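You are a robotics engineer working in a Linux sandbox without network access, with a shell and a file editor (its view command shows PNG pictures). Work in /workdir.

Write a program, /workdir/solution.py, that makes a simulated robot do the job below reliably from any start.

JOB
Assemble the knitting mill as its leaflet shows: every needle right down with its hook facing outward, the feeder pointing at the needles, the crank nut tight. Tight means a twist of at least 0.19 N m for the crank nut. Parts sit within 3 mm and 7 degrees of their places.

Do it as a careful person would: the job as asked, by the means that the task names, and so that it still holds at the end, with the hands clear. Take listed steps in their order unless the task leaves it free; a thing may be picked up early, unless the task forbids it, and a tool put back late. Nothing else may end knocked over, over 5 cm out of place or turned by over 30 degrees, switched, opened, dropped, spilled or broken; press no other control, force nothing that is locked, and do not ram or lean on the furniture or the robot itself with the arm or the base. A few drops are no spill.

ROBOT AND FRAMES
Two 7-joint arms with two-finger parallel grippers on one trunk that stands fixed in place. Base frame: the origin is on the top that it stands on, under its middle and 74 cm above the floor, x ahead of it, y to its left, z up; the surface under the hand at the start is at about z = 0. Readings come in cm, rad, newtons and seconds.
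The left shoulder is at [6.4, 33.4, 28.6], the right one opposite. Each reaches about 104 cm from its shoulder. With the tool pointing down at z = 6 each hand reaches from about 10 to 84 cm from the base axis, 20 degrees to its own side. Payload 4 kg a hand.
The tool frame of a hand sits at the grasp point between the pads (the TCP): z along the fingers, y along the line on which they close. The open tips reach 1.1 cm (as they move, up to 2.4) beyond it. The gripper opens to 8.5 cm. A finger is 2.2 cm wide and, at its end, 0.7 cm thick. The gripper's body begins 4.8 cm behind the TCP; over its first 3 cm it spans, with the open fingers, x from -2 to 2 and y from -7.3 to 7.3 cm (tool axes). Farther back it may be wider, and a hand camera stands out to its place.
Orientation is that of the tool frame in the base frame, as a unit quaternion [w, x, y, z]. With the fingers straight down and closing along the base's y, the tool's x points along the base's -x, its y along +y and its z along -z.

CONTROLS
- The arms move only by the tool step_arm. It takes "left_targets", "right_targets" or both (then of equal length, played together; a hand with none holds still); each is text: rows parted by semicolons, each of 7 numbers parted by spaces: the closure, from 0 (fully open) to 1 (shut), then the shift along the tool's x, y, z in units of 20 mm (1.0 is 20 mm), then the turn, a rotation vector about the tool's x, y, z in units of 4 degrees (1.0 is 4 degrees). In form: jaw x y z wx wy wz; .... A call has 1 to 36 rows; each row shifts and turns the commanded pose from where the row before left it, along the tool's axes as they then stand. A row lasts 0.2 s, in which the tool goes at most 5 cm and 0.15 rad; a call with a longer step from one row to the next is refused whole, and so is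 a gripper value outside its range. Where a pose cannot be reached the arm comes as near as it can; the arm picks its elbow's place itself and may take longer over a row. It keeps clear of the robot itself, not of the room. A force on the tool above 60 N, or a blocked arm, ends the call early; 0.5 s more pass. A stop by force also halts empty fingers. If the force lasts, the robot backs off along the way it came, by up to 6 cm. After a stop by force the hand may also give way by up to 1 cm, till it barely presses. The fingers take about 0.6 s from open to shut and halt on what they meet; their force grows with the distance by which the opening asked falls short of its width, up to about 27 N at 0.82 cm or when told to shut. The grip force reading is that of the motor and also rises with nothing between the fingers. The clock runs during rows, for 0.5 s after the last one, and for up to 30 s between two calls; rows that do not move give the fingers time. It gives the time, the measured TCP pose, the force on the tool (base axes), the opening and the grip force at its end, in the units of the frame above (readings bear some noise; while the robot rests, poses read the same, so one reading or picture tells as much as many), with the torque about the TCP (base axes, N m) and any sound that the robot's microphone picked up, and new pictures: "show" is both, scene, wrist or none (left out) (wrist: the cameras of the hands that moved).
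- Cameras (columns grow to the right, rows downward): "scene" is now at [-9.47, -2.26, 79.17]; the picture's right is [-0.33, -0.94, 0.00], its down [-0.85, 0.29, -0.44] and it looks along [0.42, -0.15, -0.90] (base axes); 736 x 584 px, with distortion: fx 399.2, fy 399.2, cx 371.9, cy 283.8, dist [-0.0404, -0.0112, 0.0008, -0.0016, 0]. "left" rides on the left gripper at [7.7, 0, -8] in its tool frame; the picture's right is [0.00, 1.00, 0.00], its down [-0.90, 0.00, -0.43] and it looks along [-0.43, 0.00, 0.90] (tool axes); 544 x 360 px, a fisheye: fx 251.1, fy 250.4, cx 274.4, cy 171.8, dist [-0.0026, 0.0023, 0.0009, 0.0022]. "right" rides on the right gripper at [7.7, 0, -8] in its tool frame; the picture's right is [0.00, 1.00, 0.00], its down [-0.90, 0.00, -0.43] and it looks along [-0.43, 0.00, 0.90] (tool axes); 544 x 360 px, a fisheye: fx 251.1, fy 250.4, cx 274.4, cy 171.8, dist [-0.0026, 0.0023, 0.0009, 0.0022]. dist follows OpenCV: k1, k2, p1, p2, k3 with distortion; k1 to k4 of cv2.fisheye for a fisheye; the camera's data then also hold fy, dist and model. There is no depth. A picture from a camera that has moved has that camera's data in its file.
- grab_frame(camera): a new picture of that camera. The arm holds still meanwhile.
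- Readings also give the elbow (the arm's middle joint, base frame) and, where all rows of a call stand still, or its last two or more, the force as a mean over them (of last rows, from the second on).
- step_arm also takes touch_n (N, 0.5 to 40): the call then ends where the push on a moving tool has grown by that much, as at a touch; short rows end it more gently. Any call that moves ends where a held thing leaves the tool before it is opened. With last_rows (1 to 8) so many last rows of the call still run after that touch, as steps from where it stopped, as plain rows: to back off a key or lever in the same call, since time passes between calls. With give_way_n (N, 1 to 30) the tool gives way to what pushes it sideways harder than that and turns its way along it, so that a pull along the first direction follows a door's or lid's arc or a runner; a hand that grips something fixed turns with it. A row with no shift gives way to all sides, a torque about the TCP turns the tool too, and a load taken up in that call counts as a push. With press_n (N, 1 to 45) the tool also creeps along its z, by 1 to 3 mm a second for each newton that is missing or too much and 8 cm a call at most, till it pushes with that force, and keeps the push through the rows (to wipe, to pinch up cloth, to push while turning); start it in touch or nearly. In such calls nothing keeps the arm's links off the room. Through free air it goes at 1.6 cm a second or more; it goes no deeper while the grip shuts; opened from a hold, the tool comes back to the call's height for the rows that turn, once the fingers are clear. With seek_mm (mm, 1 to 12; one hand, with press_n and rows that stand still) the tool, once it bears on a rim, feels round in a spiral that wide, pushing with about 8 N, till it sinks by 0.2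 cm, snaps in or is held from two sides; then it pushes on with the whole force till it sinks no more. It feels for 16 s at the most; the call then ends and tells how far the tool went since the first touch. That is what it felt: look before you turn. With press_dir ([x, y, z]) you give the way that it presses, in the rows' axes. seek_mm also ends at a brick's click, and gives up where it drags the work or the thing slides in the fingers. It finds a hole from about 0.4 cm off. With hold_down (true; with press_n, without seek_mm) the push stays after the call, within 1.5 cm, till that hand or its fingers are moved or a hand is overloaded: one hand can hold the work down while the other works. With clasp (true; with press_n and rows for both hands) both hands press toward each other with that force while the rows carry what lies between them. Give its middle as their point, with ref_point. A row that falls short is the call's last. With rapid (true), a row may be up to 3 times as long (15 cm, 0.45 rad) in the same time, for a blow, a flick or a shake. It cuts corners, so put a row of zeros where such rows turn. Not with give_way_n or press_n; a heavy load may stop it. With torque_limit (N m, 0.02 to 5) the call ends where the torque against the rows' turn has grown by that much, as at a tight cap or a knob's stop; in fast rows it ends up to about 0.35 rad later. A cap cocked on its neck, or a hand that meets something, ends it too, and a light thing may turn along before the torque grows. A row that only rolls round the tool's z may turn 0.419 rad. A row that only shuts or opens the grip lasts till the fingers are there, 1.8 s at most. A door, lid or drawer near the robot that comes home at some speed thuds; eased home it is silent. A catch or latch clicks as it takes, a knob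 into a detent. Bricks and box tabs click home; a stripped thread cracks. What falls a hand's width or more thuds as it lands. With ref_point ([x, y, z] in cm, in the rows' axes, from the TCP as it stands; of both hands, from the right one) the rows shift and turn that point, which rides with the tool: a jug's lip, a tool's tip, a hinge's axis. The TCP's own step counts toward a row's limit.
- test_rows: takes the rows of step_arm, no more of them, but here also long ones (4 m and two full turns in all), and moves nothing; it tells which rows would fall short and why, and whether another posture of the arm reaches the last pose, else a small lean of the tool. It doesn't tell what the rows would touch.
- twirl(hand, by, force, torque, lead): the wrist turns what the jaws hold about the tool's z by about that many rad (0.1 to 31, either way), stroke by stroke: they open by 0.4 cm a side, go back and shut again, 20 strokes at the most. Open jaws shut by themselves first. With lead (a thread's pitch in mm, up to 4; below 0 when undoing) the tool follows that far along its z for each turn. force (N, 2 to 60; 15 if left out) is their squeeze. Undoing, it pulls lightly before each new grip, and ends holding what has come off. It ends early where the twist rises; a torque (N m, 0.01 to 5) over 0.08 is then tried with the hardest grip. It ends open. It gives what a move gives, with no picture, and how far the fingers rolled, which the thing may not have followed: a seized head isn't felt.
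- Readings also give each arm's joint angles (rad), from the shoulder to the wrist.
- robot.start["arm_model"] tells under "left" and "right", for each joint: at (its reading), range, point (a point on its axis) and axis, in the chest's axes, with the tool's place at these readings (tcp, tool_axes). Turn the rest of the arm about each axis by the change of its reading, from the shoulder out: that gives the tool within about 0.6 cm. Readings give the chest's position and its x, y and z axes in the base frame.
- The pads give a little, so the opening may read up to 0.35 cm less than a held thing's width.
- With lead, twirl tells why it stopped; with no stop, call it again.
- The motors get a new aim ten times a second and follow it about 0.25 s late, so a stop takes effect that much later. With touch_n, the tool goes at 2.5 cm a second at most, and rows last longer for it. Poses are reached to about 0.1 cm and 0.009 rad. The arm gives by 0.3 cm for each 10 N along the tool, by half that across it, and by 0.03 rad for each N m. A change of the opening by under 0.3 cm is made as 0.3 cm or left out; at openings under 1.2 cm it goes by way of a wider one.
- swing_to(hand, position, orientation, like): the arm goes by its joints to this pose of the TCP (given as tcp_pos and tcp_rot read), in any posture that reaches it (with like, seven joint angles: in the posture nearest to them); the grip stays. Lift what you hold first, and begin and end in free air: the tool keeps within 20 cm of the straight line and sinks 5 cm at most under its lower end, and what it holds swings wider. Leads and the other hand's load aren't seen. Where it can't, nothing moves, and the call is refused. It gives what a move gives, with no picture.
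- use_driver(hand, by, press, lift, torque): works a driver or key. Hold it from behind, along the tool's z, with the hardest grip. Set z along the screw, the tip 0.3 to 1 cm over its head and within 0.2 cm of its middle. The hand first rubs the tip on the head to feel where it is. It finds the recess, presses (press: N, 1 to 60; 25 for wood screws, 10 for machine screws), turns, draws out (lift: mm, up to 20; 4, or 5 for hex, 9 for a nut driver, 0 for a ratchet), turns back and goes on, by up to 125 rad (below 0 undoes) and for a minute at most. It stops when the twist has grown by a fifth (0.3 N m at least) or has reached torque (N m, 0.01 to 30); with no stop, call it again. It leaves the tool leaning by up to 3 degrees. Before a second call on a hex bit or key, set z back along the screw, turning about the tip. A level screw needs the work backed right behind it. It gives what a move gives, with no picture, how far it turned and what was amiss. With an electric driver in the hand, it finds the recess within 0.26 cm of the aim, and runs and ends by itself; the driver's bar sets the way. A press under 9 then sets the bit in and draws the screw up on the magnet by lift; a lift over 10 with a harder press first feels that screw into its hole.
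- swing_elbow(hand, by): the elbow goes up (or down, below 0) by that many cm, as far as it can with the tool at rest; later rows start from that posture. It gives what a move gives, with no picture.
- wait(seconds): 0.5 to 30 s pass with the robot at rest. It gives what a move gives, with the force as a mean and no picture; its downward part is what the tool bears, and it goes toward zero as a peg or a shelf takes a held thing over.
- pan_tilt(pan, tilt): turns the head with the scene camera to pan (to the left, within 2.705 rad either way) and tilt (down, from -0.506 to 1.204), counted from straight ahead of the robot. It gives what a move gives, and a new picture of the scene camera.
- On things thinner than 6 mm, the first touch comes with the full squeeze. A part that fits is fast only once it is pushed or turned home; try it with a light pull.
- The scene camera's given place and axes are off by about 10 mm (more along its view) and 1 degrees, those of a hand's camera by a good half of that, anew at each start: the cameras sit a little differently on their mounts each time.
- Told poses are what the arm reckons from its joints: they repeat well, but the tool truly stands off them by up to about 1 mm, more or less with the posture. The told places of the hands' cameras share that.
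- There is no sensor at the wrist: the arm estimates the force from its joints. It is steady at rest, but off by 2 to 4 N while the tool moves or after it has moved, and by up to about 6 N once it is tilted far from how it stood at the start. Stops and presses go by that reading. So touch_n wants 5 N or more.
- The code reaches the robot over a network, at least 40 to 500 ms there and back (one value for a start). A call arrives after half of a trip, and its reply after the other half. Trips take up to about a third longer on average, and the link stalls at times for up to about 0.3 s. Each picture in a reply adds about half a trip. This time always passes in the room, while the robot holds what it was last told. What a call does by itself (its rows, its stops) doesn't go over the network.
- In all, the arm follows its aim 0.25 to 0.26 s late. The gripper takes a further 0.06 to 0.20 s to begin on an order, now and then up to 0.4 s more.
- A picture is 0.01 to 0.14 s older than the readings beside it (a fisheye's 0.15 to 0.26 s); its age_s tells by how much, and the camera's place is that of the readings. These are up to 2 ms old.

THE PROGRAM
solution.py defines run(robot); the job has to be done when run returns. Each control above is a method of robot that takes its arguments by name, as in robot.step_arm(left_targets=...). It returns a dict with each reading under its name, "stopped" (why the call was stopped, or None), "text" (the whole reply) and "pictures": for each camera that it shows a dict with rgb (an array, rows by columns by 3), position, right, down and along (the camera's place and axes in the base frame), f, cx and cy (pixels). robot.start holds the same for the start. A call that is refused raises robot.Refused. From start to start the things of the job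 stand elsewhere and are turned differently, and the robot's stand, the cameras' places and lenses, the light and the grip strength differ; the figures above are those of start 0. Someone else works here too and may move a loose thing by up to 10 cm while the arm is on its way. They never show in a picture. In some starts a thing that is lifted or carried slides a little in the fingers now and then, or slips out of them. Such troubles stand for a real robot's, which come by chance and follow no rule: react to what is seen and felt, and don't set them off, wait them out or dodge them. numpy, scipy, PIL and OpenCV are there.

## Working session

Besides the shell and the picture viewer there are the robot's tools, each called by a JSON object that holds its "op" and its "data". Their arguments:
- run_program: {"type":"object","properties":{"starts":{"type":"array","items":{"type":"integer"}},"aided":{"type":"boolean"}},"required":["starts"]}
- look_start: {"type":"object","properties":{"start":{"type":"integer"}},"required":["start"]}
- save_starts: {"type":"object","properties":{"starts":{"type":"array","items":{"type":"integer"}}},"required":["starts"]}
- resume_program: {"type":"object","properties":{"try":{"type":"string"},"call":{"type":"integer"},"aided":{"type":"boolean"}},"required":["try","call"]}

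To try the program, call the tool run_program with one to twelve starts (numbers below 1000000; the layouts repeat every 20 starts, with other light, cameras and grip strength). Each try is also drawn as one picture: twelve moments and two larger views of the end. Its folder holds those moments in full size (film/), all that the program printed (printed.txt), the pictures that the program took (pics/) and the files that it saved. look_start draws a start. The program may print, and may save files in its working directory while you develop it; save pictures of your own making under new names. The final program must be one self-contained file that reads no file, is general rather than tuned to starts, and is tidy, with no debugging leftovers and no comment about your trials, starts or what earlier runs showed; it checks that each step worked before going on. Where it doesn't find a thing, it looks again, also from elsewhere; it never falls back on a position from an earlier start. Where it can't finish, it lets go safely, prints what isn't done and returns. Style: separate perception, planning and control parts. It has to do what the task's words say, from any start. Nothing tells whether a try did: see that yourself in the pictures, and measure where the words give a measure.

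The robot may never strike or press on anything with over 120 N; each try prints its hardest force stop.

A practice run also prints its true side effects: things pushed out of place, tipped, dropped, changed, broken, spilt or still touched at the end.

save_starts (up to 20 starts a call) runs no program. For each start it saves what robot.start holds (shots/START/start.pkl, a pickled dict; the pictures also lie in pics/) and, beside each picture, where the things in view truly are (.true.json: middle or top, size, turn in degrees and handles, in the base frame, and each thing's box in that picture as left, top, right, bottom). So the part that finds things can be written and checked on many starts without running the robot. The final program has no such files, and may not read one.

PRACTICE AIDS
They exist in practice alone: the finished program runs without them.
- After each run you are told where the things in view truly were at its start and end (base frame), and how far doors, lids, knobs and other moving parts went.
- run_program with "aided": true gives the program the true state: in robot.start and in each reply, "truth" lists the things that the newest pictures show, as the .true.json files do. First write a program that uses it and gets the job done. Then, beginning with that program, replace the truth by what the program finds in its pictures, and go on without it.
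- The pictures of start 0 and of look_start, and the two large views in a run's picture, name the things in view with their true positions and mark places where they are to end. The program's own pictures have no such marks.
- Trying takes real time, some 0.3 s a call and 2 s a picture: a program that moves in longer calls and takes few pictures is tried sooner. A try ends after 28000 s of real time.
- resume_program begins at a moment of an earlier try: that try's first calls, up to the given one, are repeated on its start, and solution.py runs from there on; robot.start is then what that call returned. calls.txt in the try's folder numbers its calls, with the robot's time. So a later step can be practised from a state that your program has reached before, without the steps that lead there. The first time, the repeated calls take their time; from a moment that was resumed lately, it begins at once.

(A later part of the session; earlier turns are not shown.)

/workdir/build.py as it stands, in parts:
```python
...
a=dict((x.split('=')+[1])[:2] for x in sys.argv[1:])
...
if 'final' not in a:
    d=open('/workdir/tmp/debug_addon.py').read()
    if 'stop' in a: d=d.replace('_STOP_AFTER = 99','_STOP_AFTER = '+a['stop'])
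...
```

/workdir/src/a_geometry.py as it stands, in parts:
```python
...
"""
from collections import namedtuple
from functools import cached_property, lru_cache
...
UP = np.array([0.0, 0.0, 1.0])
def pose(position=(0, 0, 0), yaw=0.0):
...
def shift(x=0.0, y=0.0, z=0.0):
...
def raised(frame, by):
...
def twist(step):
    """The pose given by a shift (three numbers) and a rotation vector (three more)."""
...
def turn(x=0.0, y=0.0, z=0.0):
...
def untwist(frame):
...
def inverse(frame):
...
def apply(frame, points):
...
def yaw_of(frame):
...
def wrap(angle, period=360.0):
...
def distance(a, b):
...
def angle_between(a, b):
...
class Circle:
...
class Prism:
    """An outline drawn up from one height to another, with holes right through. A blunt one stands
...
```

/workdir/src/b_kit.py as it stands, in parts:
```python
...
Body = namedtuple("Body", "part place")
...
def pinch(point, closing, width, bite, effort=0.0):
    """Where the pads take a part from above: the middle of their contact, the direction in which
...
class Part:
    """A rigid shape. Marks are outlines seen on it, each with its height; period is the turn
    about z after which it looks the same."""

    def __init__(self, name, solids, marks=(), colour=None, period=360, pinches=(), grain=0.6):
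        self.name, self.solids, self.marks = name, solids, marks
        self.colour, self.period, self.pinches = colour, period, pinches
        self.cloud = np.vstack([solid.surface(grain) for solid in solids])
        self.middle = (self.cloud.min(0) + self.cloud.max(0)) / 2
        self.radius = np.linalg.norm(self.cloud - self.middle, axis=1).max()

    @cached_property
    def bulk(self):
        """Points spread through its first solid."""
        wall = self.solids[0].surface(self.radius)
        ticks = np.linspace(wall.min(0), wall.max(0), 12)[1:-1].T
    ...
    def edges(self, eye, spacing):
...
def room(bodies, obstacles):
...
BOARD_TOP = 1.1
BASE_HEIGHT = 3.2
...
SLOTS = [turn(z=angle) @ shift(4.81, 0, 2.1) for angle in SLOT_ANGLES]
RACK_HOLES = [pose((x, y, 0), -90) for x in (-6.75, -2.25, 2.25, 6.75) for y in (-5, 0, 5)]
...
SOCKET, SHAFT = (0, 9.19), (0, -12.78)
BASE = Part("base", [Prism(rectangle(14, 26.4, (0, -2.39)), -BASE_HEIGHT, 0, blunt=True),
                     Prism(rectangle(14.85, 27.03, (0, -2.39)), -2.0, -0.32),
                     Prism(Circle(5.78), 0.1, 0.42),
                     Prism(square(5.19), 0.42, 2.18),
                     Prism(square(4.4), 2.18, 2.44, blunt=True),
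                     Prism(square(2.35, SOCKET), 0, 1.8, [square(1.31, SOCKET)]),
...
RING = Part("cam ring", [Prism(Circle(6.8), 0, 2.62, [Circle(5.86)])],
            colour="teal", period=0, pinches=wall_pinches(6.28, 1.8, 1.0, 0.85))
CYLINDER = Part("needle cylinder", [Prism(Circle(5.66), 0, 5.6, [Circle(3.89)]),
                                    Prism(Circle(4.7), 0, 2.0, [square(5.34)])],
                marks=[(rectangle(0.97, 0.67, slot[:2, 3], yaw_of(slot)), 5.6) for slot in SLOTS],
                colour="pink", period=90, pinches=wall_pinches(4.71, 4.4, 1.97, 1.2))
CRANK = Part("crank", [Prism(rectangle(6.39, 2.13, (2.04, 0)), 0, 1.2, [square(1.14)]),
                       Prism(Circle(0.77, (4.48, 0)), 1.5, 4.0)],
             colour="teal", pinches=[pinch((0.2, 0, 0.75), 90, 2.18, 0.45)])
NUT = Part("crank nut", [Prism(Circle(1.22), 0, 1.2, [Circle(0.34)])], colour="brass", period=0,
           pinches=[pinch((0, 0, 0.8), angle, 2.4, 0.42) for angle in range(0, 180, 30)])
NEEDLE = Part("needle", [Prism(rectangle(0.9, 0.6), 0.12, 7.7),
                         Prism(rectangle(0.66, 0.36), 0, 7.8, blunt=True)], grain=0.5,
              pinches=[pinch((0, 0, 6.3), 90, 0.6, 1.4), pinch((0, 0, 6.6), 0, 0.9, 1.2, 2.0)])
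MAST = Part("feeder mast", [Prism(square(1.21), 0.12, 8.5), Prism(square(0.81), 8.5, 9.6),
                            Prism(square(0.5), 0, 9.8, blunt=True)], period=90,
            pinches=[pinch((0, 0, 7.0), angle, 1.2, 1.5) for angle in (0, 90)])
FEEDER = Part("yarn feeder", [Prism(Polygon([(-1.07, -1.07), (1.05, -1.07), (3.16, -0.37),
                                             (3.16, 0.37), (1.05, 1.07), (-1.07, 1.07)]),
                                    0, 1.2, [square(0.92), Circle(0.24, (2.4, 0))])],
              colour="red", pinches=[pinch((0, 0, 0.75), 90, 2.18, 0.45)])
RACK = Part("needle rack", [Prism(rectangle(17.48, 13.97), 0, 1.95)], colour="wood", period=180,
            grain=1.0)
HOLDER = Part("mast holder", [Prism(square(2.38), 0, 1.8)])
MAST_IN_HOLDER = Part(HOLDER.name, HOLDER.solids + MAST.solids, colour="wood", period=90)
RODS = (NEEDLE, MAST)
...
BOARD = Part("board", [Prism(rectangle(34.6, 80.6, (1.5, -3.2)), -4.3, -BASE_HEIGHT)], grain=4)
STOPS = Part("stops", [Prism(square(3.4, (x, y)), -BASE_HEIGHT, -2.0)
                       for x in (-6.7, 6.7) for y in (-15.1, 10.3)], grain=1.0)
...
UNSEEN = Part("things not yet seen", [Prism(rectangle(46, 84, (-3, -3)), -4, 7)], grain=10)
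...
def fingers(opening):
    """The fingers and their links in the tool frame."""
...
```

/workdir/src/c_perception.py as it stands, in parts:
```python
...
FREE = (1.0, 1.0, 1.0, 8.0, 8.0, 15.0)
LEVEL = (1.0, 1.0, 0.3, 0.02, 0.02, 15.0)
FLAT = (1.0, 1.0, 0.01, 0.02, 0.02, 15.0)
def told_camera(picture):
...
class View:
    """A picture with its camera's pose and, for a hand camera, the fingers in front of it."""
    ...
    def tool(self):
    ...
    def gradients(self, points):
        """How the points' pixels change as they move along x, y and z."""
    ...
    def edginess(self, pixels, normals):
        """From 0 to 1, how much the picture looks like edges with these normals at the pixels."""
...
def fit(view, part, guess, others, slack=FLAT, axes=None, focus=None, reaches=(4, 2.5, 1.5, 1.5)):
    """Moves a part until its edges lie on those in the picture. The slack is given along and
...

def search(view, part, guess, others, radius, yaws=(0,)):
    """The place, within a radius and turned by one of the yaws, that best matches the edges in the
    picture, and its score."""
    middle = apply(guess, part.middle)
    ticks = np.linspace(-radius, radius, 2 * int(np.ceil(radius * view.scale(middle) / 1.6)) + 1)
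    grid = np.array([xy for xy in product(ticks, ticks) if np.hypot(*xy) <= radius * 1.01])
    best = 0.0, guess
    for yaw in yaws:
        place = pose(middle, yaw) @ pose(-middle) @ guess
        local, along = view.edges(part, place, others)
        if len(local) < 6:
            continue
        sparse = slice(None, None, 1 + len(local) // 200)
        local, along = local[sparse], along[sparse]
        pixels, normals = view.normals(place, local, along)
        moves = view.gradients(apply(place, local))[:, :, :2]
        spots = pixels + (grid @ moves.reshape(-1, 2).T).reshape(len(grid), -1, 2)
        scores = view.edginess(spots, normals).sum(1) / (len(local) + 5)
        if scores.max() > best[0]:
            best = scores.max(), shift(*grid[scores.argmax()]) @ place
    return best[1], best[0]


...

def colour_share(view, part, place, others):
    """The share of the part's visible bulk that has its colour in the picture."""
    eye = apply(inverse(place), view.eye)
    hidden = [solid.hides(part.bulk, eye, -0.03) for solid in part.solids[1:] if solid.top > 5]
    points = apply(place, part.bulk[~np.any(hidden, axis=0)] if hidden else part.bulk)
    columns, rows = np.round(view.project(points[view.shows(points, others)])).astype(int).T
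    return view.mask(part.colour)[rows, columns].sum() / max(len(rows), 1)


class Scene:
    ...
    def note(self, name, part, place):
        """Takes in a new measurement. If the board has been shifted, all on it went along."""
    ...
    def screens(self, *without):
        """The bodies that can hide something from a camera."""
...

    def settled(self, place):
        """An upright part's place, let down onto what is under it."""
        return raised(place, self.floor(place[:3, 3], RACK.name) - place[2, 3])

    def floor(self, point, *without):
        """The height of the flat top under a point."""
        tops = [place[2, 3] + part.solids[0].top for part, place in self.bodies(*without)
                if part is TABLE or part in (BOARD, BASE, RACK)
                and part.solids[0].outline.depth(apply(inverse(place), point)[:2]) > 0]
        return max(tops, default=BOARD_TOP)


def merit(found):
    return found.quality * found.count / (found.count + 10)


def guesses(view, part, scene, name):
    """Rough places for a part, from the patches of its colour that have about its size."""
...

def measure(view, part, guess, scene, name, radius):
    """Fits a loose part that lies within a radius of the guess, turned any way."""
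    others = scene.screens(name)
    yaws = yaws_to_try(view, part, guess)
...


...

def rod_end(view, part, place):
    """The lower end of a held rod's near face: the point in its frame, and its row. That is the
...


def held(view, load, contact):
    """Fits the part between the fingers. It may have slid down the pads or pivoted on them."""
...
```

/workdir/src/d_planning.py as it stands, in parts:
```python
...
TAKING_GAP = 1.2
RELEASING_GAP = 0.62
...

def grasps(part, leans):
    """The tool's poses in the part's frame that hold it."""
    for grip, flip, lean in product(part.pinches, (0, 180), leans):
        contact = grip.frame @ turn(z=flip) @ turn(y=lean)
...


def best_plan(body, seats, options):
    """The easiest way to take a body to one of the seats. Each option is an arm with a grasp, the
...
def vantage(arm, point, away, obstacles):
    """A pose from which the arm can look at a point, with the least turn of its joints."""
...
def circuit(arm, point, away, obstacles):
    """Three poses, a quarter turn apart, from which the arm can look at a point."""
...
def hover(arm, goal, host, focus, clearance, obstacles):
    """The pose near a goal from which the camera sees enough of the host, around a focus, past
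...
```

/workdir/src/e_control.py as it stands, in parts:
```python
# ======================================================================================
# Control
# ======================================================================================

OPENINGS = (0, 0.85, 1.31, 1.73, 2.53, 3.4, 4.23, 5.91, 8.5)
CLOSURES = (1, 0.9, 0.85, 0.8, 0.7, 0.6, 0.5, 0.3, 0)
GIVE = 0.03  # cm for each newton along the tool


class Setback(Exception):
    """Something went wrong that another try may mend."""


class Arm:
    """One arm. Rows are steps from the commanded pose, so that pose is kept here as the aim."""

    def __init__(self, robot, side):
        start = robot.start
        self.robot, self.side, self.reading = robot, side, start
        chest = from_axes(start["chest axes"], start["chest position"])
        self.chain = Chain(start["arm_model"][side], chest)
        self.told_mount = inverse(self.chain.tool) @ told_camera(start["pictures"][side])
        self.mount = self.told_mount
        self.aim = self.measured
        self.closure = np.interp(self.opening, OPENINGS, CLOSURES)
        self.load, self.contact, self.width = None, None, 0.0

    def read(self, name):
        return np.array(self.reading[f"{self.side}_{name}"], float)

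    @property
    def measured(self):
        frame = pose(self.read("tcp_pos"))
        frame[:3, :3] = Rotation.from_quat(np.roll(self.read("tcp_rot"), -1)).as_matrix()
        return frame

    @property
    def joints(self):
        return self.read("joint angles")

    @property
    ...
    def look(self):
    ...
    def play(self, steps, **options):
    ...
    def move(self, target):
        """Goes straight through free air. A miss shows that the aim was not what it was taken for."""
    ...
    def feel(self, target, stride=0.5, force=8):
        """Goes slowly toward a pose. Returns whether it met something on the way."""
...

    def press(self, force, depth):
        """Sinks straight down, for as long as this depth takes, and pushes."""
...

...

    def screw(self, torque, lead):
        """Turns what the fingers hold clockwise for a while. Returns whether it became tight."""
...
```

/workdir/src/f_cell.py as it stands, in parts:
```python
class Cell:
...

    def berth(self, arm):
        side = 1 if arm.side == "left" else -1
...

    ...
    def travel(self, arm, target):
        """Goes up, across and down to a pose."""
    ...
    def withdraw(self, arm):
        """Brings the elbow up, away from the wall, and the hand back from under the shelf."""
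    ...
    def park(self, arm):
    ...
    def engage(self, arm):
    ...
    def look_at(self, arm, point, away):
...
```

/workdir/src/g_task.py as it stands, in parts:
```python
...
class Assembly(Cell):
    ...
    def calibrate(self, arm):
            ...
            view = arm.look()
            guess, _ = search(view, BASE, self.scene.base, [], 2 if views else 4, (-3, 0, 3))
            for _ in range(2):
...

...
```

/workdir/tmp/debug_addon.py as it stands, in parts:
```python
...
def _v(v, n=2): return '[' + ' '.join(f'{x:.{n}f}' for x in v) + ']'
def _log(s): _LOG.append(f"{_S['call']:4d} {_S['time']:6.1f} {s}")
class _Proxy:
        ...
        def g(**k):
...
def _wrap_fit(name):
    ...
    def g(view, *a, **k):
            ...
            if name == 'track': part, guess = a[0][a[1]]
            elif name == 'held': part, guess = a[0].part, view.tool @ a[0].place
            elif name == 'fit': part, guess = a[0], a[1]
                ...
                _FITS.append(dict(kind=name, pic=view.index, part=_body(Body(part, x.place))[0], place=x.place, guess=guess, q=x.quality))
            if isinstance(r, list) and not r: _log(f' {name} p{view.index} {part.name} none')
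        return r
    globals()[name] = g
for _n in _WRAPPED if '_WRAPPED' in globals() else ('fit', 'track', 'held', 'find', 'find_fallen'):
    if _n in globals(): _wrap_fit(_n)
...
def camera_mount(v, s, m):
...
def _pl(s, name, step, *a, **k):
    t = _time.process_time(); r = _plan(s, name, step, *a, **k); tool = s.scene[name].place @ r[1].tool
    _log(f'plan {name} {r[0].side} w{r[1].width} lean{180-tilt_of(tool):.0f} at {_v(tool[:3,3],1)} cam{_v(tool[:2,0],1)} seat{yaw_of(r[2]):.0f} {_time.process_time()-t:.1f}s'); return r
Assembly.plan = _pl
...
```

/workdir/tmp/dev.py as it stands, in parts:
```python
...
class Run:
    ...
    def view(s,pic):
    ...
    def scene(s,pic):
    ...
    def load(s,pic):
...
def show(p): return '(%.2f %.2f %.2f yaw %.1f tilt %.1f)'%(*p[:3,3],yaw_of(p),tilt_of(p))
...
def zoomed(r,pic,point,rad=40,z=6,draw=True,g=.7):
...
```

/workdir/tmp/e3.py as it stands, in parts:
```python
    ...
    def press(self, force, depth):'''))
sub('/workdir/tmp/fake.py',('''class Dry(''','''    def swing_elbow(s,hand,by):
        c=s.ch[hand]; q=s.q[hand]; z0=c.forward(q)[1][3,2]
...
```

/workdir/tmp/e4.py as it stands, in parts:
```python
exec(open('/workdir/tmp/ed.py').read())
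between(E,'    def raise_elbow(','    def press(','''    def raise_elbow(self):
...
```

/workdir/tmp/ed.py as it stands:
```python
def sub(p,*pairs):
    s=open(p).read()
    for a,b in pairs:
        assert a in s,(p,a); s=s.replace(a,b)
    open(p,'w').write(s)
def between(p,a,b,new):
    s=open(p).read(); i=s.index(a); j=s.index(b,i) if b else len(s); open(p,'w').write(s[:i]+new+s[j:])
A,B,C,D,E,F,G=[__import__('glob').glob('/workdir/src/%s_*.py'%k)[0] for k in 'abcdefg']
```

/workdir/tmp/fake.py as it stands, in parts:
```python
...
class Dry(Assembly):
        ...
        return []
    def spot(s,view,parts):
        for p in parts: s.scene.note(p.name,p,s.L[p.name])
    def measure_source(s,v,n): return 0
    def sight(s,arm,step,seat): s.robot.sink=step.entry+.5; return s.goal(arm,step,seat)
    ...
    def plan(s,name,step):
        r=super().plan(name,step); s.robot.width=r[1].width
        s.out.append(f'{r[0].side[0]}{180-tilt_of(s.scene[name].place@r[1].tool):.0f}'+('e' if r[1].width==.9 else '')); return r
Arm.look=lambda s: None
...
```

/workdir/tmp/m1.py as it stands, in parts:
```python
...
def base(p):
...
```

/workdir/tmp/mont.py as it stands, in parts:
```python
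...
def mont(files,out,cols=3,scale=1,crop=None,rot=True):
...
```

View /workdir/tmp/v023.png

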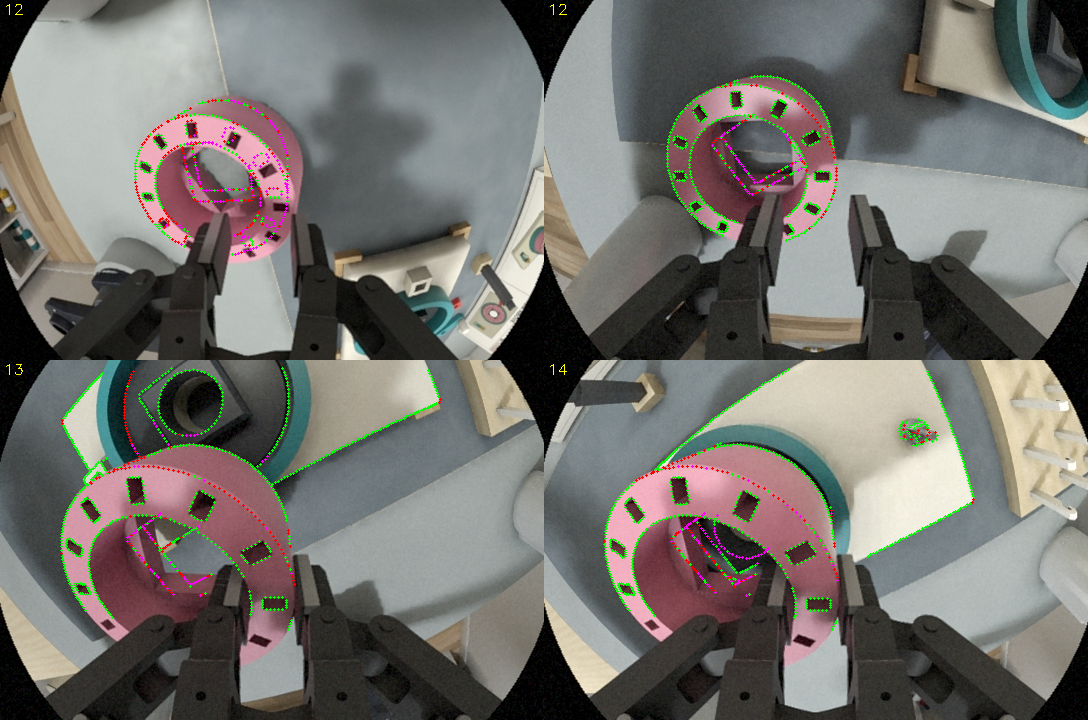

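```bash
cd /workdir && cat > tmp/e5.py <<'EOF'
exec(open('/workdir/tmp/ed.py').read())
sub(B,('''CRANK = Part("crank",''','''TUBE = Part("tube", [CYLINDER.solids[0], Prism(Circle(4.7), 0, 2.0, blunt=True)], period=0)
CRANK = Part("crank",'''))
between(C,'def search(','def colour_share(','''def search(view, part, places, others, radius):
    """The place, within a radius of one of these, that best matches the edges in the picture, and
    its score."""
    scale = view.scale(apply(places[0], part.middle))
    ticks = np.linspace(-radius, radius, 2 * int(np.ceil(radius * scale / 1.6)) + 1)
    grid = np.array([xy for xy in product(ticks, ticks) if np.hypot(*xy) <= radius * 1.01])
    best = places[0], 0.0
    for place in places:
        local, along = view.edges(part, place, others)
        if len(local) < 6:
            continue
        sparse = slice(None, None, 1 + len(local) // 200)
        local, along = local[sparse], along[sparse]
        pixels, normals = view.normals(place, local, along)
        moves = view.gradients(apply(place, local))[:, :, :2]
        spots = pixels + (grid @ moves.reshape(-1, 2).T).reshape(len(grid), -1, 2)
        scores = view.edginess(spots, normals).sum(1) / (len(local) + 5)
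        if scores.max() > best[1]:
            best = shift(*grid[scores.argmax()]) @ place, scores.max()
    return best


def swivelled(part, place, rotation):
    """A place turned about the part's middle."""
    middle = apply(place, part.middle)
    return pose(middle) @ rotation @ pose(-middle) @ place


def spun(part, place, yaws):
    return [swivelled(part, place, turn(z=yaw)) for yaw in yaws]


def yaws_to_try(view, part, place):
    step = np.degrees(3.5 / (part.radius * view.scale(apply(place, part.middle))))
    return wrap(np.arange(0, max(part.period, 1), np.clip(step, 3, 15)), max(part.period, 1))


''')
between(C,'def measure(view','def rod_end(','''def squared(view, place, others, slack):
    """Fits the cylinder. Its slots repeat every 30 degrees, its square hole only every 90."""
    place = fit(view, CYLINDER, place, others, slack).place
    return max((fit(view, CYLINDER, place @ turn(z=yaw), others, slack, reaches=(1.5,))
                for yaw in (0, 30, -30)), key=merit)


def measure_round(view, part, guess, others, radius):
    """Fits the ring or the cylinder, which may lean on something: first the rims, then the turn."""
    rims = TUBE if part is CYLINDER else part
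    leans = [turn(z=heading) @ turn(x=tilt) @ turn(z=-heading) for tilt, count in ((0, 1), (9, 8), (18, 12))
             for heading in np.arange(count) * 360 / count]
    starts = [search(view, rims, [swivelled(part, guess, lean)], others, radius) for lean in leans]
    starts.sort(key=lambda start: -start[1])
    found = max((fit(view, rims, place, others, FREE, reaches=(6, 4, 2.5, 1.5, 1.5))
                 for place, _ in starts[:4]), key=merit)
    if part is CYLINDER:
        turns = [found.place @ turn(z=yaw) for yaw in range(0, 30, 2)]
        found = squared(view, search(view, part, turns, others, 0.2)[0], others, FREE)
    return found


def measure(view, part, guess, others, radius):
    """Fits a part that lies within a radius of the guess, turned any way."""
    if part in (RING, CYLINDER):
        return measure_round(view, part, guess, others, radius)
    guess, _ = search(view, part, spun(part, guess, yaws_to_try(view, part, guess)), others, radius)
    return fit(view, part, guess, others, LEVEL)


def find(view, part, scene, name=None):
    """All places in the picture where the part may be, the best first."""
    name = name or part.name
    others = scene.screens(name)
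    fits = [measure(view, part, guess, others, 0.8 + 0.25 * part.radius)
            for guess in guesses(view, part, scene, name)]
    return sorted((found for found in fits if found.quality > 0.3
                   and colour_share(view, part, found.place, others) > 0.4
                   and room([Body(part, found.place)], others) > -0.45),
                  key=merit, reverse=True)


def track(view, scene, name, radius, others=(), focus=None):
    """Fits a known thing again near where it was."""
    part, guess = scene[name]
    others = [*scene.screens(name), *others]
    guess, _ = search(view, part, [guess], others, radius)
    return fit(view, part, guess, others, FLAT, focus=focus)


def refit(view, scene, name, guess):
    """Fits a loose part from close by. It is taken to lie flat unless leaning fits clearly better."""
    part, others = scene[name].part, scene.screens(name)
    yaws = (0, -3, 3, -6, 6) if part.period else (0,)
    choices = []
    for bonus, place, slack in ((0.1, scene.settled(part, guess), FLAT), (0, guess, FREE)):
        place, _ = search(view, part, spun(part, place, yaws), others, 1.0)
        choices.append((bonus, squared(view, place, others, slack) if part is CYLINDER
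                        else fit(view, part, place, others, slack)))
    return max(choices, key=lambda choice: choice[0] + choice[1].quality)[1]


''')
between(C,'    def settled(','    def floor(','''    def settled(self, part, place):
        """A part's place once it is laid flat on what is under it."""
        axis = np.abs(place[2, :3]).argmax()
        upward = place[:3, axis] * np.sign(place[2, axis])
        place = swivelled(part, place, turn(*np.degrees(np.cross(upward, UP))))
        floor = self.floor(apply(place, part.bulk.mean(0)), part.name)
        return raised(place, floor - apply(place, part.cloud)[:, 2].min())

''')
sub(G,('''search(view, BASE, self.scene.base, [], 2 if views else 4, (-3, 0, 3))''','''search(view, BASE, spun(BASE, self.scene.base, (0, -3, 3)), [], 2 if views else 4)'''))
EOF
python tmp/e5.py; cat > tmp/t23.py <<'EOF'
exec(open('/workdir/tmp/dev.py').read())
for n in ('017_start100','017_start115','017_start101','017_start105'):
    r=Run(n); print(n)
    for p in (1,2,3,4,5,6,8,9,12):
        if p not in r.views: continue
        v=r.view(p); sc=r.scene(9); sc.things={}
        if p<9:
            ck=r.ck[22]; v.camera=v.tool@ck['arms'][1 if p<5 else 0]['mount']
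        else: sc=r.scene(p)
        t=time.time(); f=find(v,CYLINDER,sc); t=time.time()-t
        s=''
        if p==12 and f: g=refit(v,sc,CYLINDER.name,f[0].place); s=f'refit {g.quality:.2f} {show(g.place)}'
        print(p,[f'{x.quality:.2f} n{x.count} {show(x.place@shift(z=2.8))}' for x in f[:2]],f'{t:.1f}s',s)
EOF
python tmp/t23.py
```

```text
017_start100
1 ['0.95 n241 (15.41 12.26 3.65 yaw -7.2 tilt 9.2)'] 0.2s 
2 ['0.69 n166 (15.16 12.64 3.27 yaw -15.6 tilt 9.3)'] 0.2s 
3 ['0.98 n51 (14.72 12.39 3.03 yaw 22.2 tilt 7.9)'] 0.1s 
4 ['0.76 n82 (15.25 12.42 3.32 yaw 30.6 tilt 9.0)'] 0.1s 
5 ['0.75 n64 (15.70 12.10 4.01 yaw 44.7 tilt 8.4)'] 0.2s 
6 ['0.97 n165 (15.48 12.47 3.49 yaw 22.1 tilt 9.4)'] 0.2s 
8 ['0.93 n273 (15.50 12.12 3.55 yaw 22.3 tilt 9.4)'] 0.2s 
9 ['0.87 n292 (15.48 12.01 3.65 yaw 52.3 tilt 9.4)'] 0.3s 
12 ['0.87 n475 (15.66 12.05 3.67 yaw 22.7 tilt 9.5)'] 0.4s refit 0.87 (16.12 12.05 0.91 yaw 22.7 tilt 9.5)
017_start115
1 ['0.92 n187 (17.61 21.24 3.75 yaw 6.0 tilt 0.4)'] 0.2s 
2 ['0.95 n119 (17.48 21.37 3.60 yaw 5.9 tilt 0.6)'] 0.2s 
3 ['0.98 n61 (17.56 21.07 3.84 yaw 36.2 tilt 1.0)'] 0.2s 
4 ['0.97 n79 (17.49 21.21 3.70 yaw 36.0 tilt 1.2)'] 0.2s 
5 ['0.83 n47 (17.40 21.83 3.15 yaw 5.5 tilt 1.3)'] 0.2s 
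6 ['0.87 n141 (17.39 21.36 3.55 yaw 5.7 tilt 0.5)'] 0.2s 
8 ['0.87 n158 (17.56 20.88 3.80 yaw 5.9 tilt 0.3)'] 0.2s 
9 ['0.73 n178 (17.53 20.89 3.98 yaw 36.2 tilt 0.8)'] 0.3s 
12 ['0.91 n505 (17.65 20.90 3.84 yaw 5.9 tilt 0.1)'] 0.4s refit 0.88 (17.66 20.89 1.08 yaw 5.9 tilt 0.0)
017_start101
1 ['0.88 n254 (18.94 32.50 3.81 yaw 73.1 tilt 0.1)'] 0.2s 
2 [] 0.0s 
3 ['0.87 n101 (19.01 32.10 4.31 yaw 13.3 tilt 3.1)'] 0.2s 
4 ['0.68 n191 (18.67 32.71 3.55 yaw -8.1 tilt 1.5)'] 0.2s 
5 ['0.91 n143 (18.63 32.32 4.02 yaw 43.8 tilt 1.8)'] 0.2s 
6 ['0.88 n242 (18.48 32.54 3.72 yaw -16.1 tilt 0.3)'] 0.2s 
8 ['0.98 n122 (18.90 32.28 3.87 yaw -16.1 tilt 0.1)'] 0.2s 
9 [] 0.2s 
12 ['0.82 n545 (18.88 32.28 3.94 yaw -16.2 tilt 0.3)'] 0.5s refit 0.80 (18.87 32.28 1.13 yaw -16.2 tilt 0.0)
017_start105
1 ['0.93 n194 (18.47 45.39 3.82 yaw 28.8 tilt 0.3)'] 0.2s 
2 [] 0.0s 
3 ['0.94 n141 (18.31 45.42 3.76 yaw 28.9 tilt 0.6)'] 0.2s 
4 ['0.65 n195 (18.29 45.88 3.51 yaw -9.6 tilt 0.8)'] 0.2s 
5 ['0.66 n176 (18.24 45.32 3.81 yaw -9.3 tilt 1.2)'] 0.2s 
6 ['0.95 n134 (18.09 45.32 3.60 yaw 29.5 tilt 0.4)'] 0.2s 
8 [] 0.2s 
9 [] 0.2s 
```

```bash
cd /workdir && cat > tmp/t24.py <<'EOF'
exec(open('/workdir/tmp/dev.py').read())
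r=Run('017_start101'); ims=[]
for p in (18,20):
    f=[f for f in r.fits if f['kind']!='view' and f['pic']==p and f['part']=='crank nut'][0]
    for d in (False,True): ims.append(zoomed(r,p,f['place'][:3,3]+[0,0,.6],rad=34 if p==18 else 46,z=6 if p==18 else 4,draw=d))
mont(ims,'tmp/v024.png',cols=4,rot=False,scale=.8)
EOF
python tmp/t24.py
```

```text
(no output)
```

View /workdir/tmp/v024.png

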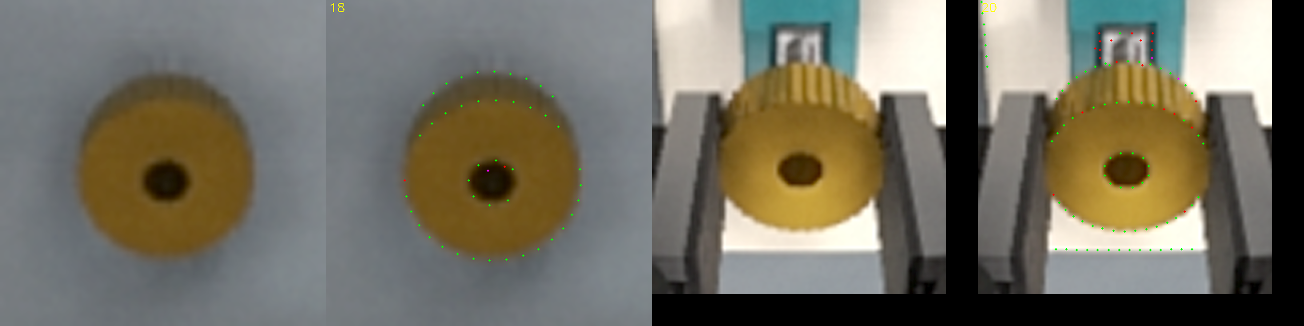

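```bash
cd /workdir && cat > tmp/e6.py <<'EOF'
exec(open('/workdir/tmp/ed.py').read())
sub(A,('from collections import namedtuple','from collections import Counter, namedtuple'))
between(C,'def refit(','def rod_end(','''def refit(view, scene, name, guess):
    """Fits a loose part from close by. It is taken to lie flat unless leaning fits clearly better."""
    part, others = scene[name].part, scene.screens(name)
    yaws = (0, -3, 3, -6, 6) if part.period else (0,)
    fits = []
    for place, slack in ((scene.settled(part, guess), FLAT), (guess, FREE)):
        place, _ = search(view, part, spun(part, place, yaws), others, 1.0)
        fits.append(squared(view, place, others, slack) if part is CYLINDER
                    else fit(view, part, place, others, slack))
    flat, free = fits
    return free if free.quality > flat.quality + (0.05 if leans(free.place) else 0.25) else flat


''')
sub(C,('''def merit(found):''','''def leans(place):
    return np.abs(place[2, :3]).max() < np.cos(np.radians(4))


def merit(found):'''),
('''    leans = [turn(z=heading) @ turn(x=tilt) @ turn(z=-heading) for tilt, count in ((0, 1), (9, 8), (18, 12))
             for heading in np.arange(count) * 360 / count]
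    starts = [search(view, rims, [swivelled(part, guess, lean)], others, radius) for lean in leans]
''','''    tilts = [turn(z=heading) @ turn(x=tilt) @ turn(z=-heading)
             for tilt, step in ((0, 360), (9, 45), (18, 30)) for heading in range(0, 360, step)]
    starts = [search(view, rims, [swivelled(part, guess, tilt)], others, radius) for tilt in tilts]
'''))
sub(B,('''    about z after which it looks the same."""

    def __init__(self, name, solids, marks=(), colour=None, period=360, pinches=(), grain=0.6):
        self.name, self.solids, self.marks = name, solids, marks
        self.colour, self.period, self.pinches = colour, period, pinches
''','''    about z after which it looks the same. Spare pinches will do to move it but not to fit it."""

    def __init__(self, name, solids, marks=(), colour=None, period=360, pinches=(), spare=(),
                 grain=0.6):
        self.name, self.solids, self.marks, self.colour = name, solids, marks, colour
        self.period, self.pinches, self.spare = period, pinches, spare
'''),
('''pinches=[pinch((0.2, 0, 0.75), 90, 2.18, 0.45)])''','''pinches=[pinch((0.2, 0, 0.75), 90, 2.18, 0.45)],
             spare=[pinch((2.0, 0, 0.75), 90, 2.18, 0.45), pinch((2.04, 0, 0.75), 0, 6.39, 0.45),
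                    *(pinch((4.48, 0, 3.0), angle, 1.55, 1.0) for angle in range(0, 180, 45))])'''),
('''pinches=[pinch((0, 0, 0.75), 90, 2.18, 0.45)])''','''pinches=[pinch((0, 0, 0.75), 90, 2.18, 0.45)],
              spare=[pinch((1.05, 0, 0.75), 0, 4.23, 0.45)])'''),
('Circle(1.22), 0, 1.2','Circle(1.23), 0, 1.2'))
sub(D,('''def grasps(part, leans):
    """The tool's poses in the part's frame that hold it."""
    for grip, flip, lean in product(part.pinches, (0, 180), leans):''','''def grasps(pinches, leans):
    """The tool's poses in a part's frame that hold it."""
    for grip, flip, lean in product(pinches, (0, 180), leans):'''))
between(E,'    def press(','    def screw(','''    def press(self, force, depth, **options):
        """Sinks straight down, for as long as this depth takes, and pushes."""
        rows = [np.zeros(6)] * (4 + int(3 * depth))
        stopped = self.play(rows, press_n=force, press_dir=(-self.aim[2, :3]).tolist(), **options)
        basis = self.measured if stopped or options else self.aim
        self.aim = raised(basis, self.measured[2, 3] - GIVE * force - basis[2, 3])

    def open_to(self, width):
        self.load = None
        self.closure = np.interp(width, OPENINGS, CLOSURES)
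        if abs(self.opening - width) > 0.2:
            self.play([np.zeros(6)])

    def take(self, part, place, grasp):
        """Shuts the fingers on a part. The load and the pads' contact are kept in the tool frame."""
        self.closure = 1.0
        self.play([np.zeros(6)])
        if not -0.35 < self.opening - grasp.width < 0.45:
            self.open_to(max(grasp.width + TAKING_GAP, self.opening + RELEASING_GAP))
            raise Setback(f"the fingers did not close on the {part.name}")
        miss = twist(untwist(inverse(self.measured) @ place @ grasp.tool) * [1, 0, 1, 0, 1, 0])
        self.load, self.width = Body(part, miss @ inverse(grasp.tool)), self.opening
        self.contact = self.load.place @ grasp.contact

''')
open(G,'w').write('''# ======================================================================================
# The job
# ======================================================================================

# Seats are given in the host's frame. So far above its seat a part meets its guide (entry), and is
# surely inside it (caught).
Step = namedtuple("Step", "part host seats entry caught")
NEEDLES = [f"needle {number}" for number in range(1, 13)]
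LOOSE = (RACK, CYLINDER, RING, CRANK, FEEDER, NUT, MAST_IN_HOLDER)
LEANS = (0, -10, 10, -20, 20, -30, 30)
NUT_TORQUE = 0.3
# Where, in the base's frame, the hands look for a thing that is missing.
LOOKOUTS = [(x, y, -3) for x in (6, -10) for y in (-30, -12, 8, 28)]
# Offsets in the tool's axes for further tries at a narrow hole.
NUDGES = [(0, 0), (0, 0), (0.08, 0), (-0.08, 0), (0, 0.08), (0, -0.08), (0.17, 0), (-0.17, 0)]


def turned(position, step):
    return [pose(position, yaw) for yaw in range(0, 360, step)]


STEPS = [Step(RING, BASE, turned((0, 0, 0), 30), 0.42, 0.25),
         Step(CYLINDER, BASE, turned((0, 0, 0.6), 90), 1.85, 1.0),
         Step(CRANK, BASE, [pose((*SHAFT, 0.84), 180)], 2.55, 0.6),
         Step(NUT, BASE, turned((*SHAFT, 2.04), 30), 1.35, 0.85),
         *[Step(NEEDLE, CYLINDER, SLOTS, 3.5, 2.0)] * len(SLOTS),
         Step(MAST, BASE, turned((*SOCKET, 0), 90), 1.8, 1.0),
         Step(FEEDER, MAST, turned((0, 0, 8.5), 90), 1.3, 0.7)]


class Workshop(Cell):
    """Keeps track of where the things are, by looking with the hands."""

    def __init__(self, robot):
        super().__init__(robot)
        self.taken = set()

    def find_base(self):
        picture = self.robot.start["pictures"]["scene"]
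        for pan, tilt in ((0, 1.1), (0.4, 1.0), (-0.4, 1.0), (0, 0.8), (None, None)):
            found = find(View(picture, told_camera(picture)), BASE, self.scene)
            if found and found[0].quality > 0.55:
                self.scene.note(BASE.name, BASE, found[0].place)
                return
            if pan is not None:
                picture = self.robot.pan_tilt(pan=pan, tilt=tilt)["pictures"]["scene"]
        raise Setback("the mill's base is nowhere to be seen")

    def calibrate(self, arm):
        """Finds how the camera sits on the hand by looking at the base from three sides."""
        views, sightings = [], []
        for tool in circuit(arm, apply(self.scene.base, BASE.middle), 24, self.obstacles(arm)):
            self.travel(arm, tool)
            view = arm.look()
            guess, _ = search(view, BASE, spun(BASE, self.scene.base, (0, -3, 3)), [], 2 if views else 4)
            for _ in range(2):
                found = fit(view, BASE, guess, [Body(STOPS, guess)], FREE, reaches=(7, 4, 2.5, 1.5, 1.5))
                guess = found.place
            if found.quality > 0.4:
                views.append(view)
                sightings.append(found.place)
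                self.scene.base = pose(found.place[:3, 3], yaw_of(found.place))
        if len(views) < 3:
            raise Setback(f"the {arm.side} camera cannot make out the base")
        arm.mount, self.scene.base, misfit = camera_mount(views, sightings, arm.mount)
        if misfit > 5:
            raise Setback(f"the {arm.side} camera's views do not agree")
        for view in views:
            view.camera = view.tool @ arm.mount
        return views

    def spot(self, views, part):
        """Notes the part's best place in the views. Returns whether it is in any."""
        found = max((each for view in views for each in find(view, part, self.scene)),
                    key=merit, default=None)
        if found is None or merit(found) < 0.45:
            return False
        place = found.place if leans(found.place) else self.scene.settled(part, found.place)
        if part is RACK:
            self.stock(place)
        elif part is MAST_IN_HOLDER:
            self.scene.note(MAST.name, MAST, place)
            self.scene.note(HOLDER.name, HOLDER, place)
        else:
            self.scene.note(part.name, part, place)
        return True

    def stock(self, rack):
        """Notes where the rack stands, and with it the needles that are still in it."""
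        rack = rack @ turn(z=180 * round(yaw_of(inverse(self.scene.base) @ rack) / 180))
        self.scene.note(RACK.name, RACK, rack)
        for name, hole in zip(NEEDLES, RACK_HOLES):
            if name not in self.taken:
                self.scene.note(name, NEEDLE, rack @ hole)

    def survey(self):
        self.find_base()
        self.scene.note(UNSEEN.name, UNSEEN, self.scene.base)
        for arm in self.arms:
            self.withdraw(arm)
        views = []
        for arm, side in zip(self.arms[::-1], (-1, 1)):
            self.engage(arm)
            views += self.calibrate(arm)
            views.append(self.look_at(arm, apply(self.scene.base, (3, 17 * side, -3)), 38))
        del self.scene.things[UNSEEN.name]
        for part in LOOSE:
            if not self.spot(views, part):
                self.locate(part)

    def locate(self, part):
        """Looks for a missing part: first under the hand that is out, then all over the board."""
        arm = self.working()
        here = np.r_[arm.aim[:2, 3], BOARD_TOP]
        points = sorted(apply(self.scene.base, LOOKOUTS), key=lambda point: np.linalg.norm(point - here))
        for point in (here, *points):
            for arm in (self.working(), self.other(self.working())):
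                if vantage(arm, point, 28, self.obstacles(arm, parked=True)) is not None:
                    self.engage(arm)
                    if self.spot([self.look_at(arm, point, 28)], part):
                        return
                    break
        raise Setback(f"the {part.name} is nowhere to be seen")

    def measure_source(self, view, name):
        """Measures a part that is about to be taken. Returns how far it is from where it was."""
        part, before = self.scene[name]
        if part is NEEDLE:
            rack = track(view, self.scene, RACK.name, 0.8, focus=before[:3, 3])
            if rack.quality < 0.4:
                raise Setback("the needle rack is not where it was")
            self.stock(rack.place)
            place = self.scene[name].place
            found = fit(view, part, place, self.scene.screens(name), (0.03, 0.03, 0.01, 0.2, 0.2, 0.2))
            found = found._replace(place=place)
        elif part is MAST:
            others = self.scene.screens(name, HOLDER.name)
            guess, _ = search(view, MAST_IN_HOLDER, [before], others, 0.8)
            found = fit(view, MAST_IN_HOLDER, guess, others, FLAT)
        else:
            found = refit(view, self.scene, name, before)
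            if found.quality < 0.6:
                found = max([found, *(refit(view, self.scene, name, other.place)
                                      for other in find(view, part, self.scene))], key=merit)
        if found.quality < 0.45:
            del self.scene.things[name]
            raise Setback(f"the {name} is not where it was")
        self.scene.note(name, part, found.place)
        return distance(before, found.place) + angle_between(before, found.place) / 15


class Assembly(Workshop):
    def __init__(self, robot):
        super().__init__(robot)
        self.fitted = {}

    def free_seats(self, step):
        host = self.scene[step.host.name].place
        if step.host is MAST:
            inward = self.scene.base[:3, 3] - host[:3, 3]
            return [max(step.seats, key=lambda seat: (host @ seat)[:3, 0] @ inward)]
        return [seat for seat in step.seats
                if not any(seat is taken for taken in self.fitted.values())]

    def interim(self, part):
        """A step that sets a part down where the board is clear."""
        others = self.scene.screens()
        seats = [seat for x, y in product(range(-8, 13, 5), range(-37, 32, 6))
                 for seat in turned((x, y, -BASE_HEIGHT), 90)]
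        rooms = [room([Body(part, self.scene.base @ seat)], others) for seat in seats]
        return Step(part, BOARD, [seat for seat, free in zip(seats, rooms) if free > 0.9 * max(rooms)], 0, 0.5)

    def next_name(self, step):
        """The needles nearest to a shoulder go first, while the cylinder is still open."""
        if step.part is not NEEDLE:
            return step.part.name
        return min((name for name in NEEDLES if name not in self.fitted),
                   key=lambda name: min(np.linalg.norm(self.scene[name].place[:2, 3]
                                                       - arm.chain.shoulder[:2]) for arm in self.arms))

    def plan_leg(self, name, leg, choices):
        seats, host = self.free_seats(leg), self.scene[leg.host.name].place
        options = []
        for arm in self.arms:
            obstacles = self.obstacles(arm, name, parked=True)
            change = 0.0 if arm is self.working() else 0.7
            options += [(grasp.effort + change, arm, grasp, obstacles) for grasp in choices]
        plan = best_plan(self.scene[name], [host @ seat for seat in seats], options)
        return plan and (plan.arm, plan.grasp, leg, seats[plan.seat])

    def plan(self, name, step):
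        """The arm, grasp, leg and seat for a part's next trip. Where no grasp serves both the
        part's place and its seat, that is a trip to an interim place."""
        part = step.part
        plan = (self.plan_leg(name, step, list(grasps(part.pinches, (0,) if part is NUT else LEANS)))
                or self.plan_leg(name, self.interim(part), list(grasps([*part.pinches, *part.spare], LEANS))))
        if plan is None:
            raise Setback(f"neither hand can take the {name}")
        return plan

    def fetch(self, name, step):
        """Takes a part. It is looked at from above and again between the open fingers."""
        for _ in range(5):
            arm, grasp, leg, seat = self.plan(name, step)
            self.engage(arm)
            self.travel(arm, raised(self.scene[name].place @ grasp.tool, 6))
            arm.open_to(grasp.width + TAKING_GAP)
            if self.measure_source(arm.look(), name) > 1.0:
                continue
            tool = self.scene[name].place @ grasp.tool
            arm.move(raised(tool, 4))
            if not arm.feel(tool) and self.measure_source(arm.look(), name) < 0.5:
                arm.take(*self.scene[name], grasp)
                self.taken.add(name)
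                del self.scene.things[name]
                arm.move(raised(tool, 4))
                return arm, leg, seat
            arm.move(raised(tool, 6))
        raise Setback(f"the fingers do not get round the {name}")

    def sight(self, arm, step, seat):
        """Measures the load and its host in one picture. Returns the tool's pose at the seat."""
        view, host = arm.look(), step.host.name
        found = held(view, arm.load, arm.contact)
        if found.quality < 0.3:
            raise Setback(f"the {step.part.name} cannot be made out in the fingers")
        arm.load = Body(step.part, inverse(view.tool) @ found.place)
        focus = (self.scene[host].place @ seat)[:3, 3]
        measured = track(view, self.scene, host, 0.5, [Body(step.part, found.place)], focus)
        if measured.quality < 0.35:
            raise Setback(f"the {host} is not where it was")
        self.scene.note(host, step.host, measured.place)
        return self.goal(arm, step, seat)

    def goal(self, arm, step, seat):
        return self.scene[step.host.name].place @ seat @ inverse(arm.load.place)

    def insert(self, arm, step, seat):
        """Lowers the load into its seat. A rod would pivot in the fingers if it were rubbed round
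        on the rim, so it is lifted and set down anew instead."""
        host = self.scene[step.host.name]
        focus = (host.place @ seat)[:3, 3] + step.entry * UP
        self.travel(arm, hover(arm, self.goal(arm, step, seat), host, focus, step.entry + 1.3,
                               self.obstacles(arm)))
        for nudge in NUDGES if step.part in RODS else NUDGES[:3]:
            goal = self.sight(arm, step, seat)
            start = pose(goal[:3, :2] @ nudge) @ raised(goal, step.entry + 0.5)
            if np.linalg.norm(start[:2, 3] - arm.aim[:2, 3]) > 0.8:
                arm.move(raised(start, max(arm.aim[2, 3] - start[2, 3], 0)))
            arm.move(start)
            arm.press(10, step.entry + 0.5)
            short = arm.measured[2, 3] - goal[2, 3]
            if short > step.caught and step.part not in RODS:
                arm.press(10, 0, seek_mm=3)
                short = arm.measured[2, 3] - goal[2, 3]
            if 0.25 < short < step.entry - 0.3 and step.part is not NUT:
                arm.press(20, short)
                short = arm.measured[2, 3] - goal[2, 3]
            if short < step.caught:
                return
            if short > step.entry - 0.3:
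                rim = raised(arm.measured @ arm.load.place, step.entry - short)
                arm.load = Body(step.part, inverse(arm.measured) @ rim)
            arm.move(raised(goal, max(short, step.entry) + 1.0))
        raise Setback(f"the {step.part.name} will not go in")

    def set_down(self, arm, step, seat):
        goal = self.goal(arm, step, seat)
        self.travel(arm, raised(goal, 4))
        arm.move(raised(goal, 1.5))
        arm.press(6, 1.5)

    def tighten(self, arm):
        arm.move(raised(arm.aim, 0.3))
        for _ in range(5):
            if arm.screw(NUT_TORQUE, 1.0):
                return
        raise Setback("the crank nut does not become tight")

    def release(self, arm, name, step, seat):
        arm.open_to(arm.width + RELEASING_GAP)
        self.scene.note(name, step.part, self.scene[step.host.name].place @ seat)
        arm.move(raised(arm.aim, 6))

    def inspect(self, arm, name, step, seat):
        view, host = arm.look(), step.host.name
        place = self.scene[host].place @ seat
        found = fit(view, step.part, place, self.scene.screens(name), (0.1, 0.1, 0.5, 2, 2, 3), place)
        if found.quality < 0.35 or distance(found.place, place) > 0.3:
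            print(f"the {name} does not sit in its place")

    def mount(self, step):
        name = self.next_name(step)
        for _ in range(3):
            if name not in self.scene.things:
                self.locate(step.part)
            arm, leg, seat = self.fetch(name, step)
            if leg.host is BOARD:
                self.set_down(arm, leg, seat)
            else:
                self.insert(arm, leg, seat)
            if leg is step and step.part is NUT:
                self.tighten(arm)
            self.release(arm, name, leg, seat)
            if leg is step:
                self.inspect(arm, name, step, seat)
                self.fitted[name] = seat
                return
        raise Setback(f"the {name} cannot be taken in a way that suits its seat")

    def recover(self):
        arm = self.working()
        if arm.load:
            raise RuntimeError("load")
        arm.move(raised(arm.aim, max(self.scene.base[2, 3] + 14 - arm.aim[2, 3], 0)))

    def persist(self, action, *arguments):
        for _ in range(3):
            try:
                return action(*arguments)
            except Setback as setback:
                print(f"Trying again: {setback}.")
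                self.recover()
        raise Setback("three tries failed")

    def build(self):
        self.persist(self.survey)
        for step in STEPS[len(self.fitted):]:
            self.persist(self.mount, step)
        for arm in self.arms:
            self.park(arm)


def run(robot):
    Assembly(robot).build()
''')
sub(F,('''    def berth(self, arm):''','''    def working(self):
        return max(self.arms, key=lambda arm: distance(arm.aim, self.berth(arm)))

    def berth(self, arm):'''))
sub('/workdir/tmp/debug_addon.py',("seat{yaw_of(r[2]):.0f}","to {r[2].host.name} {_v(r[3][:2,3],0)} seat{yaw_of(r[3]):.0f}"),
("('fit', 'track', 'held', 'find', 'find_fallen')","('fit', 'track', 'held', 'find', 'refit', 'find_fallen')"),
("            elif name == 'held'","            elif name == 'refit': part, guess = a[0][a[1]].part, a[2]\n            elif name == 'held'"),
("if isinstance(r, list) and not r: _log(","if isinstance(r, list) and not r and view.index > 8: _log("))
sub('/workdir/tmp/fake.py',('''    def spot(s,view,parts):
        for p in parts: s.scene.note(p.name,p,s.L[p.name])
''','''    def spot(s,view,p):
        x=s.L[p.name]
        if p is RACK: s.stock(x)
        elif p is MAST_IN_HOLDER: s.scene.note(MAST.name,MAST,x); s.scene.note(HOLDER.name,HOLDER,x)
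        else: s.scene.note(p.name,p,x)
        return True
    def set_down(s,*a): s.robot.sink=1.5; super().set_down(*a)
'''),("('e' if r[1].width==.9 else '')","('e' if r[1].width==.9 else '')+('' if r[2] is step else '*')"))
EOF
python tmp/e6.py; python tmp/fake.py 3 4 | cut -c1-200; python build.py
```

```text
3 ok l0 l0 r0 r0 r20e r20 r20 r10 r10 r0 r0 r0 r0 r0 r0 r0 l0 l0* l0 sim 853s cpu 15s 3 ['rows at limit right (37.33 -26.97 28.87 yaw -161.8 tilt 179.9) [ 1.18  0.03  1.04  1.82 -0.02  1.3   3.  ]']
4 ok l0 l20 r0 r0 r30e r30 r20e l0 l0 r10e l0 r10 r10 r0 r0 r0 l0 l0 sim 865s cpu 16s 0 []
1693 lines
```

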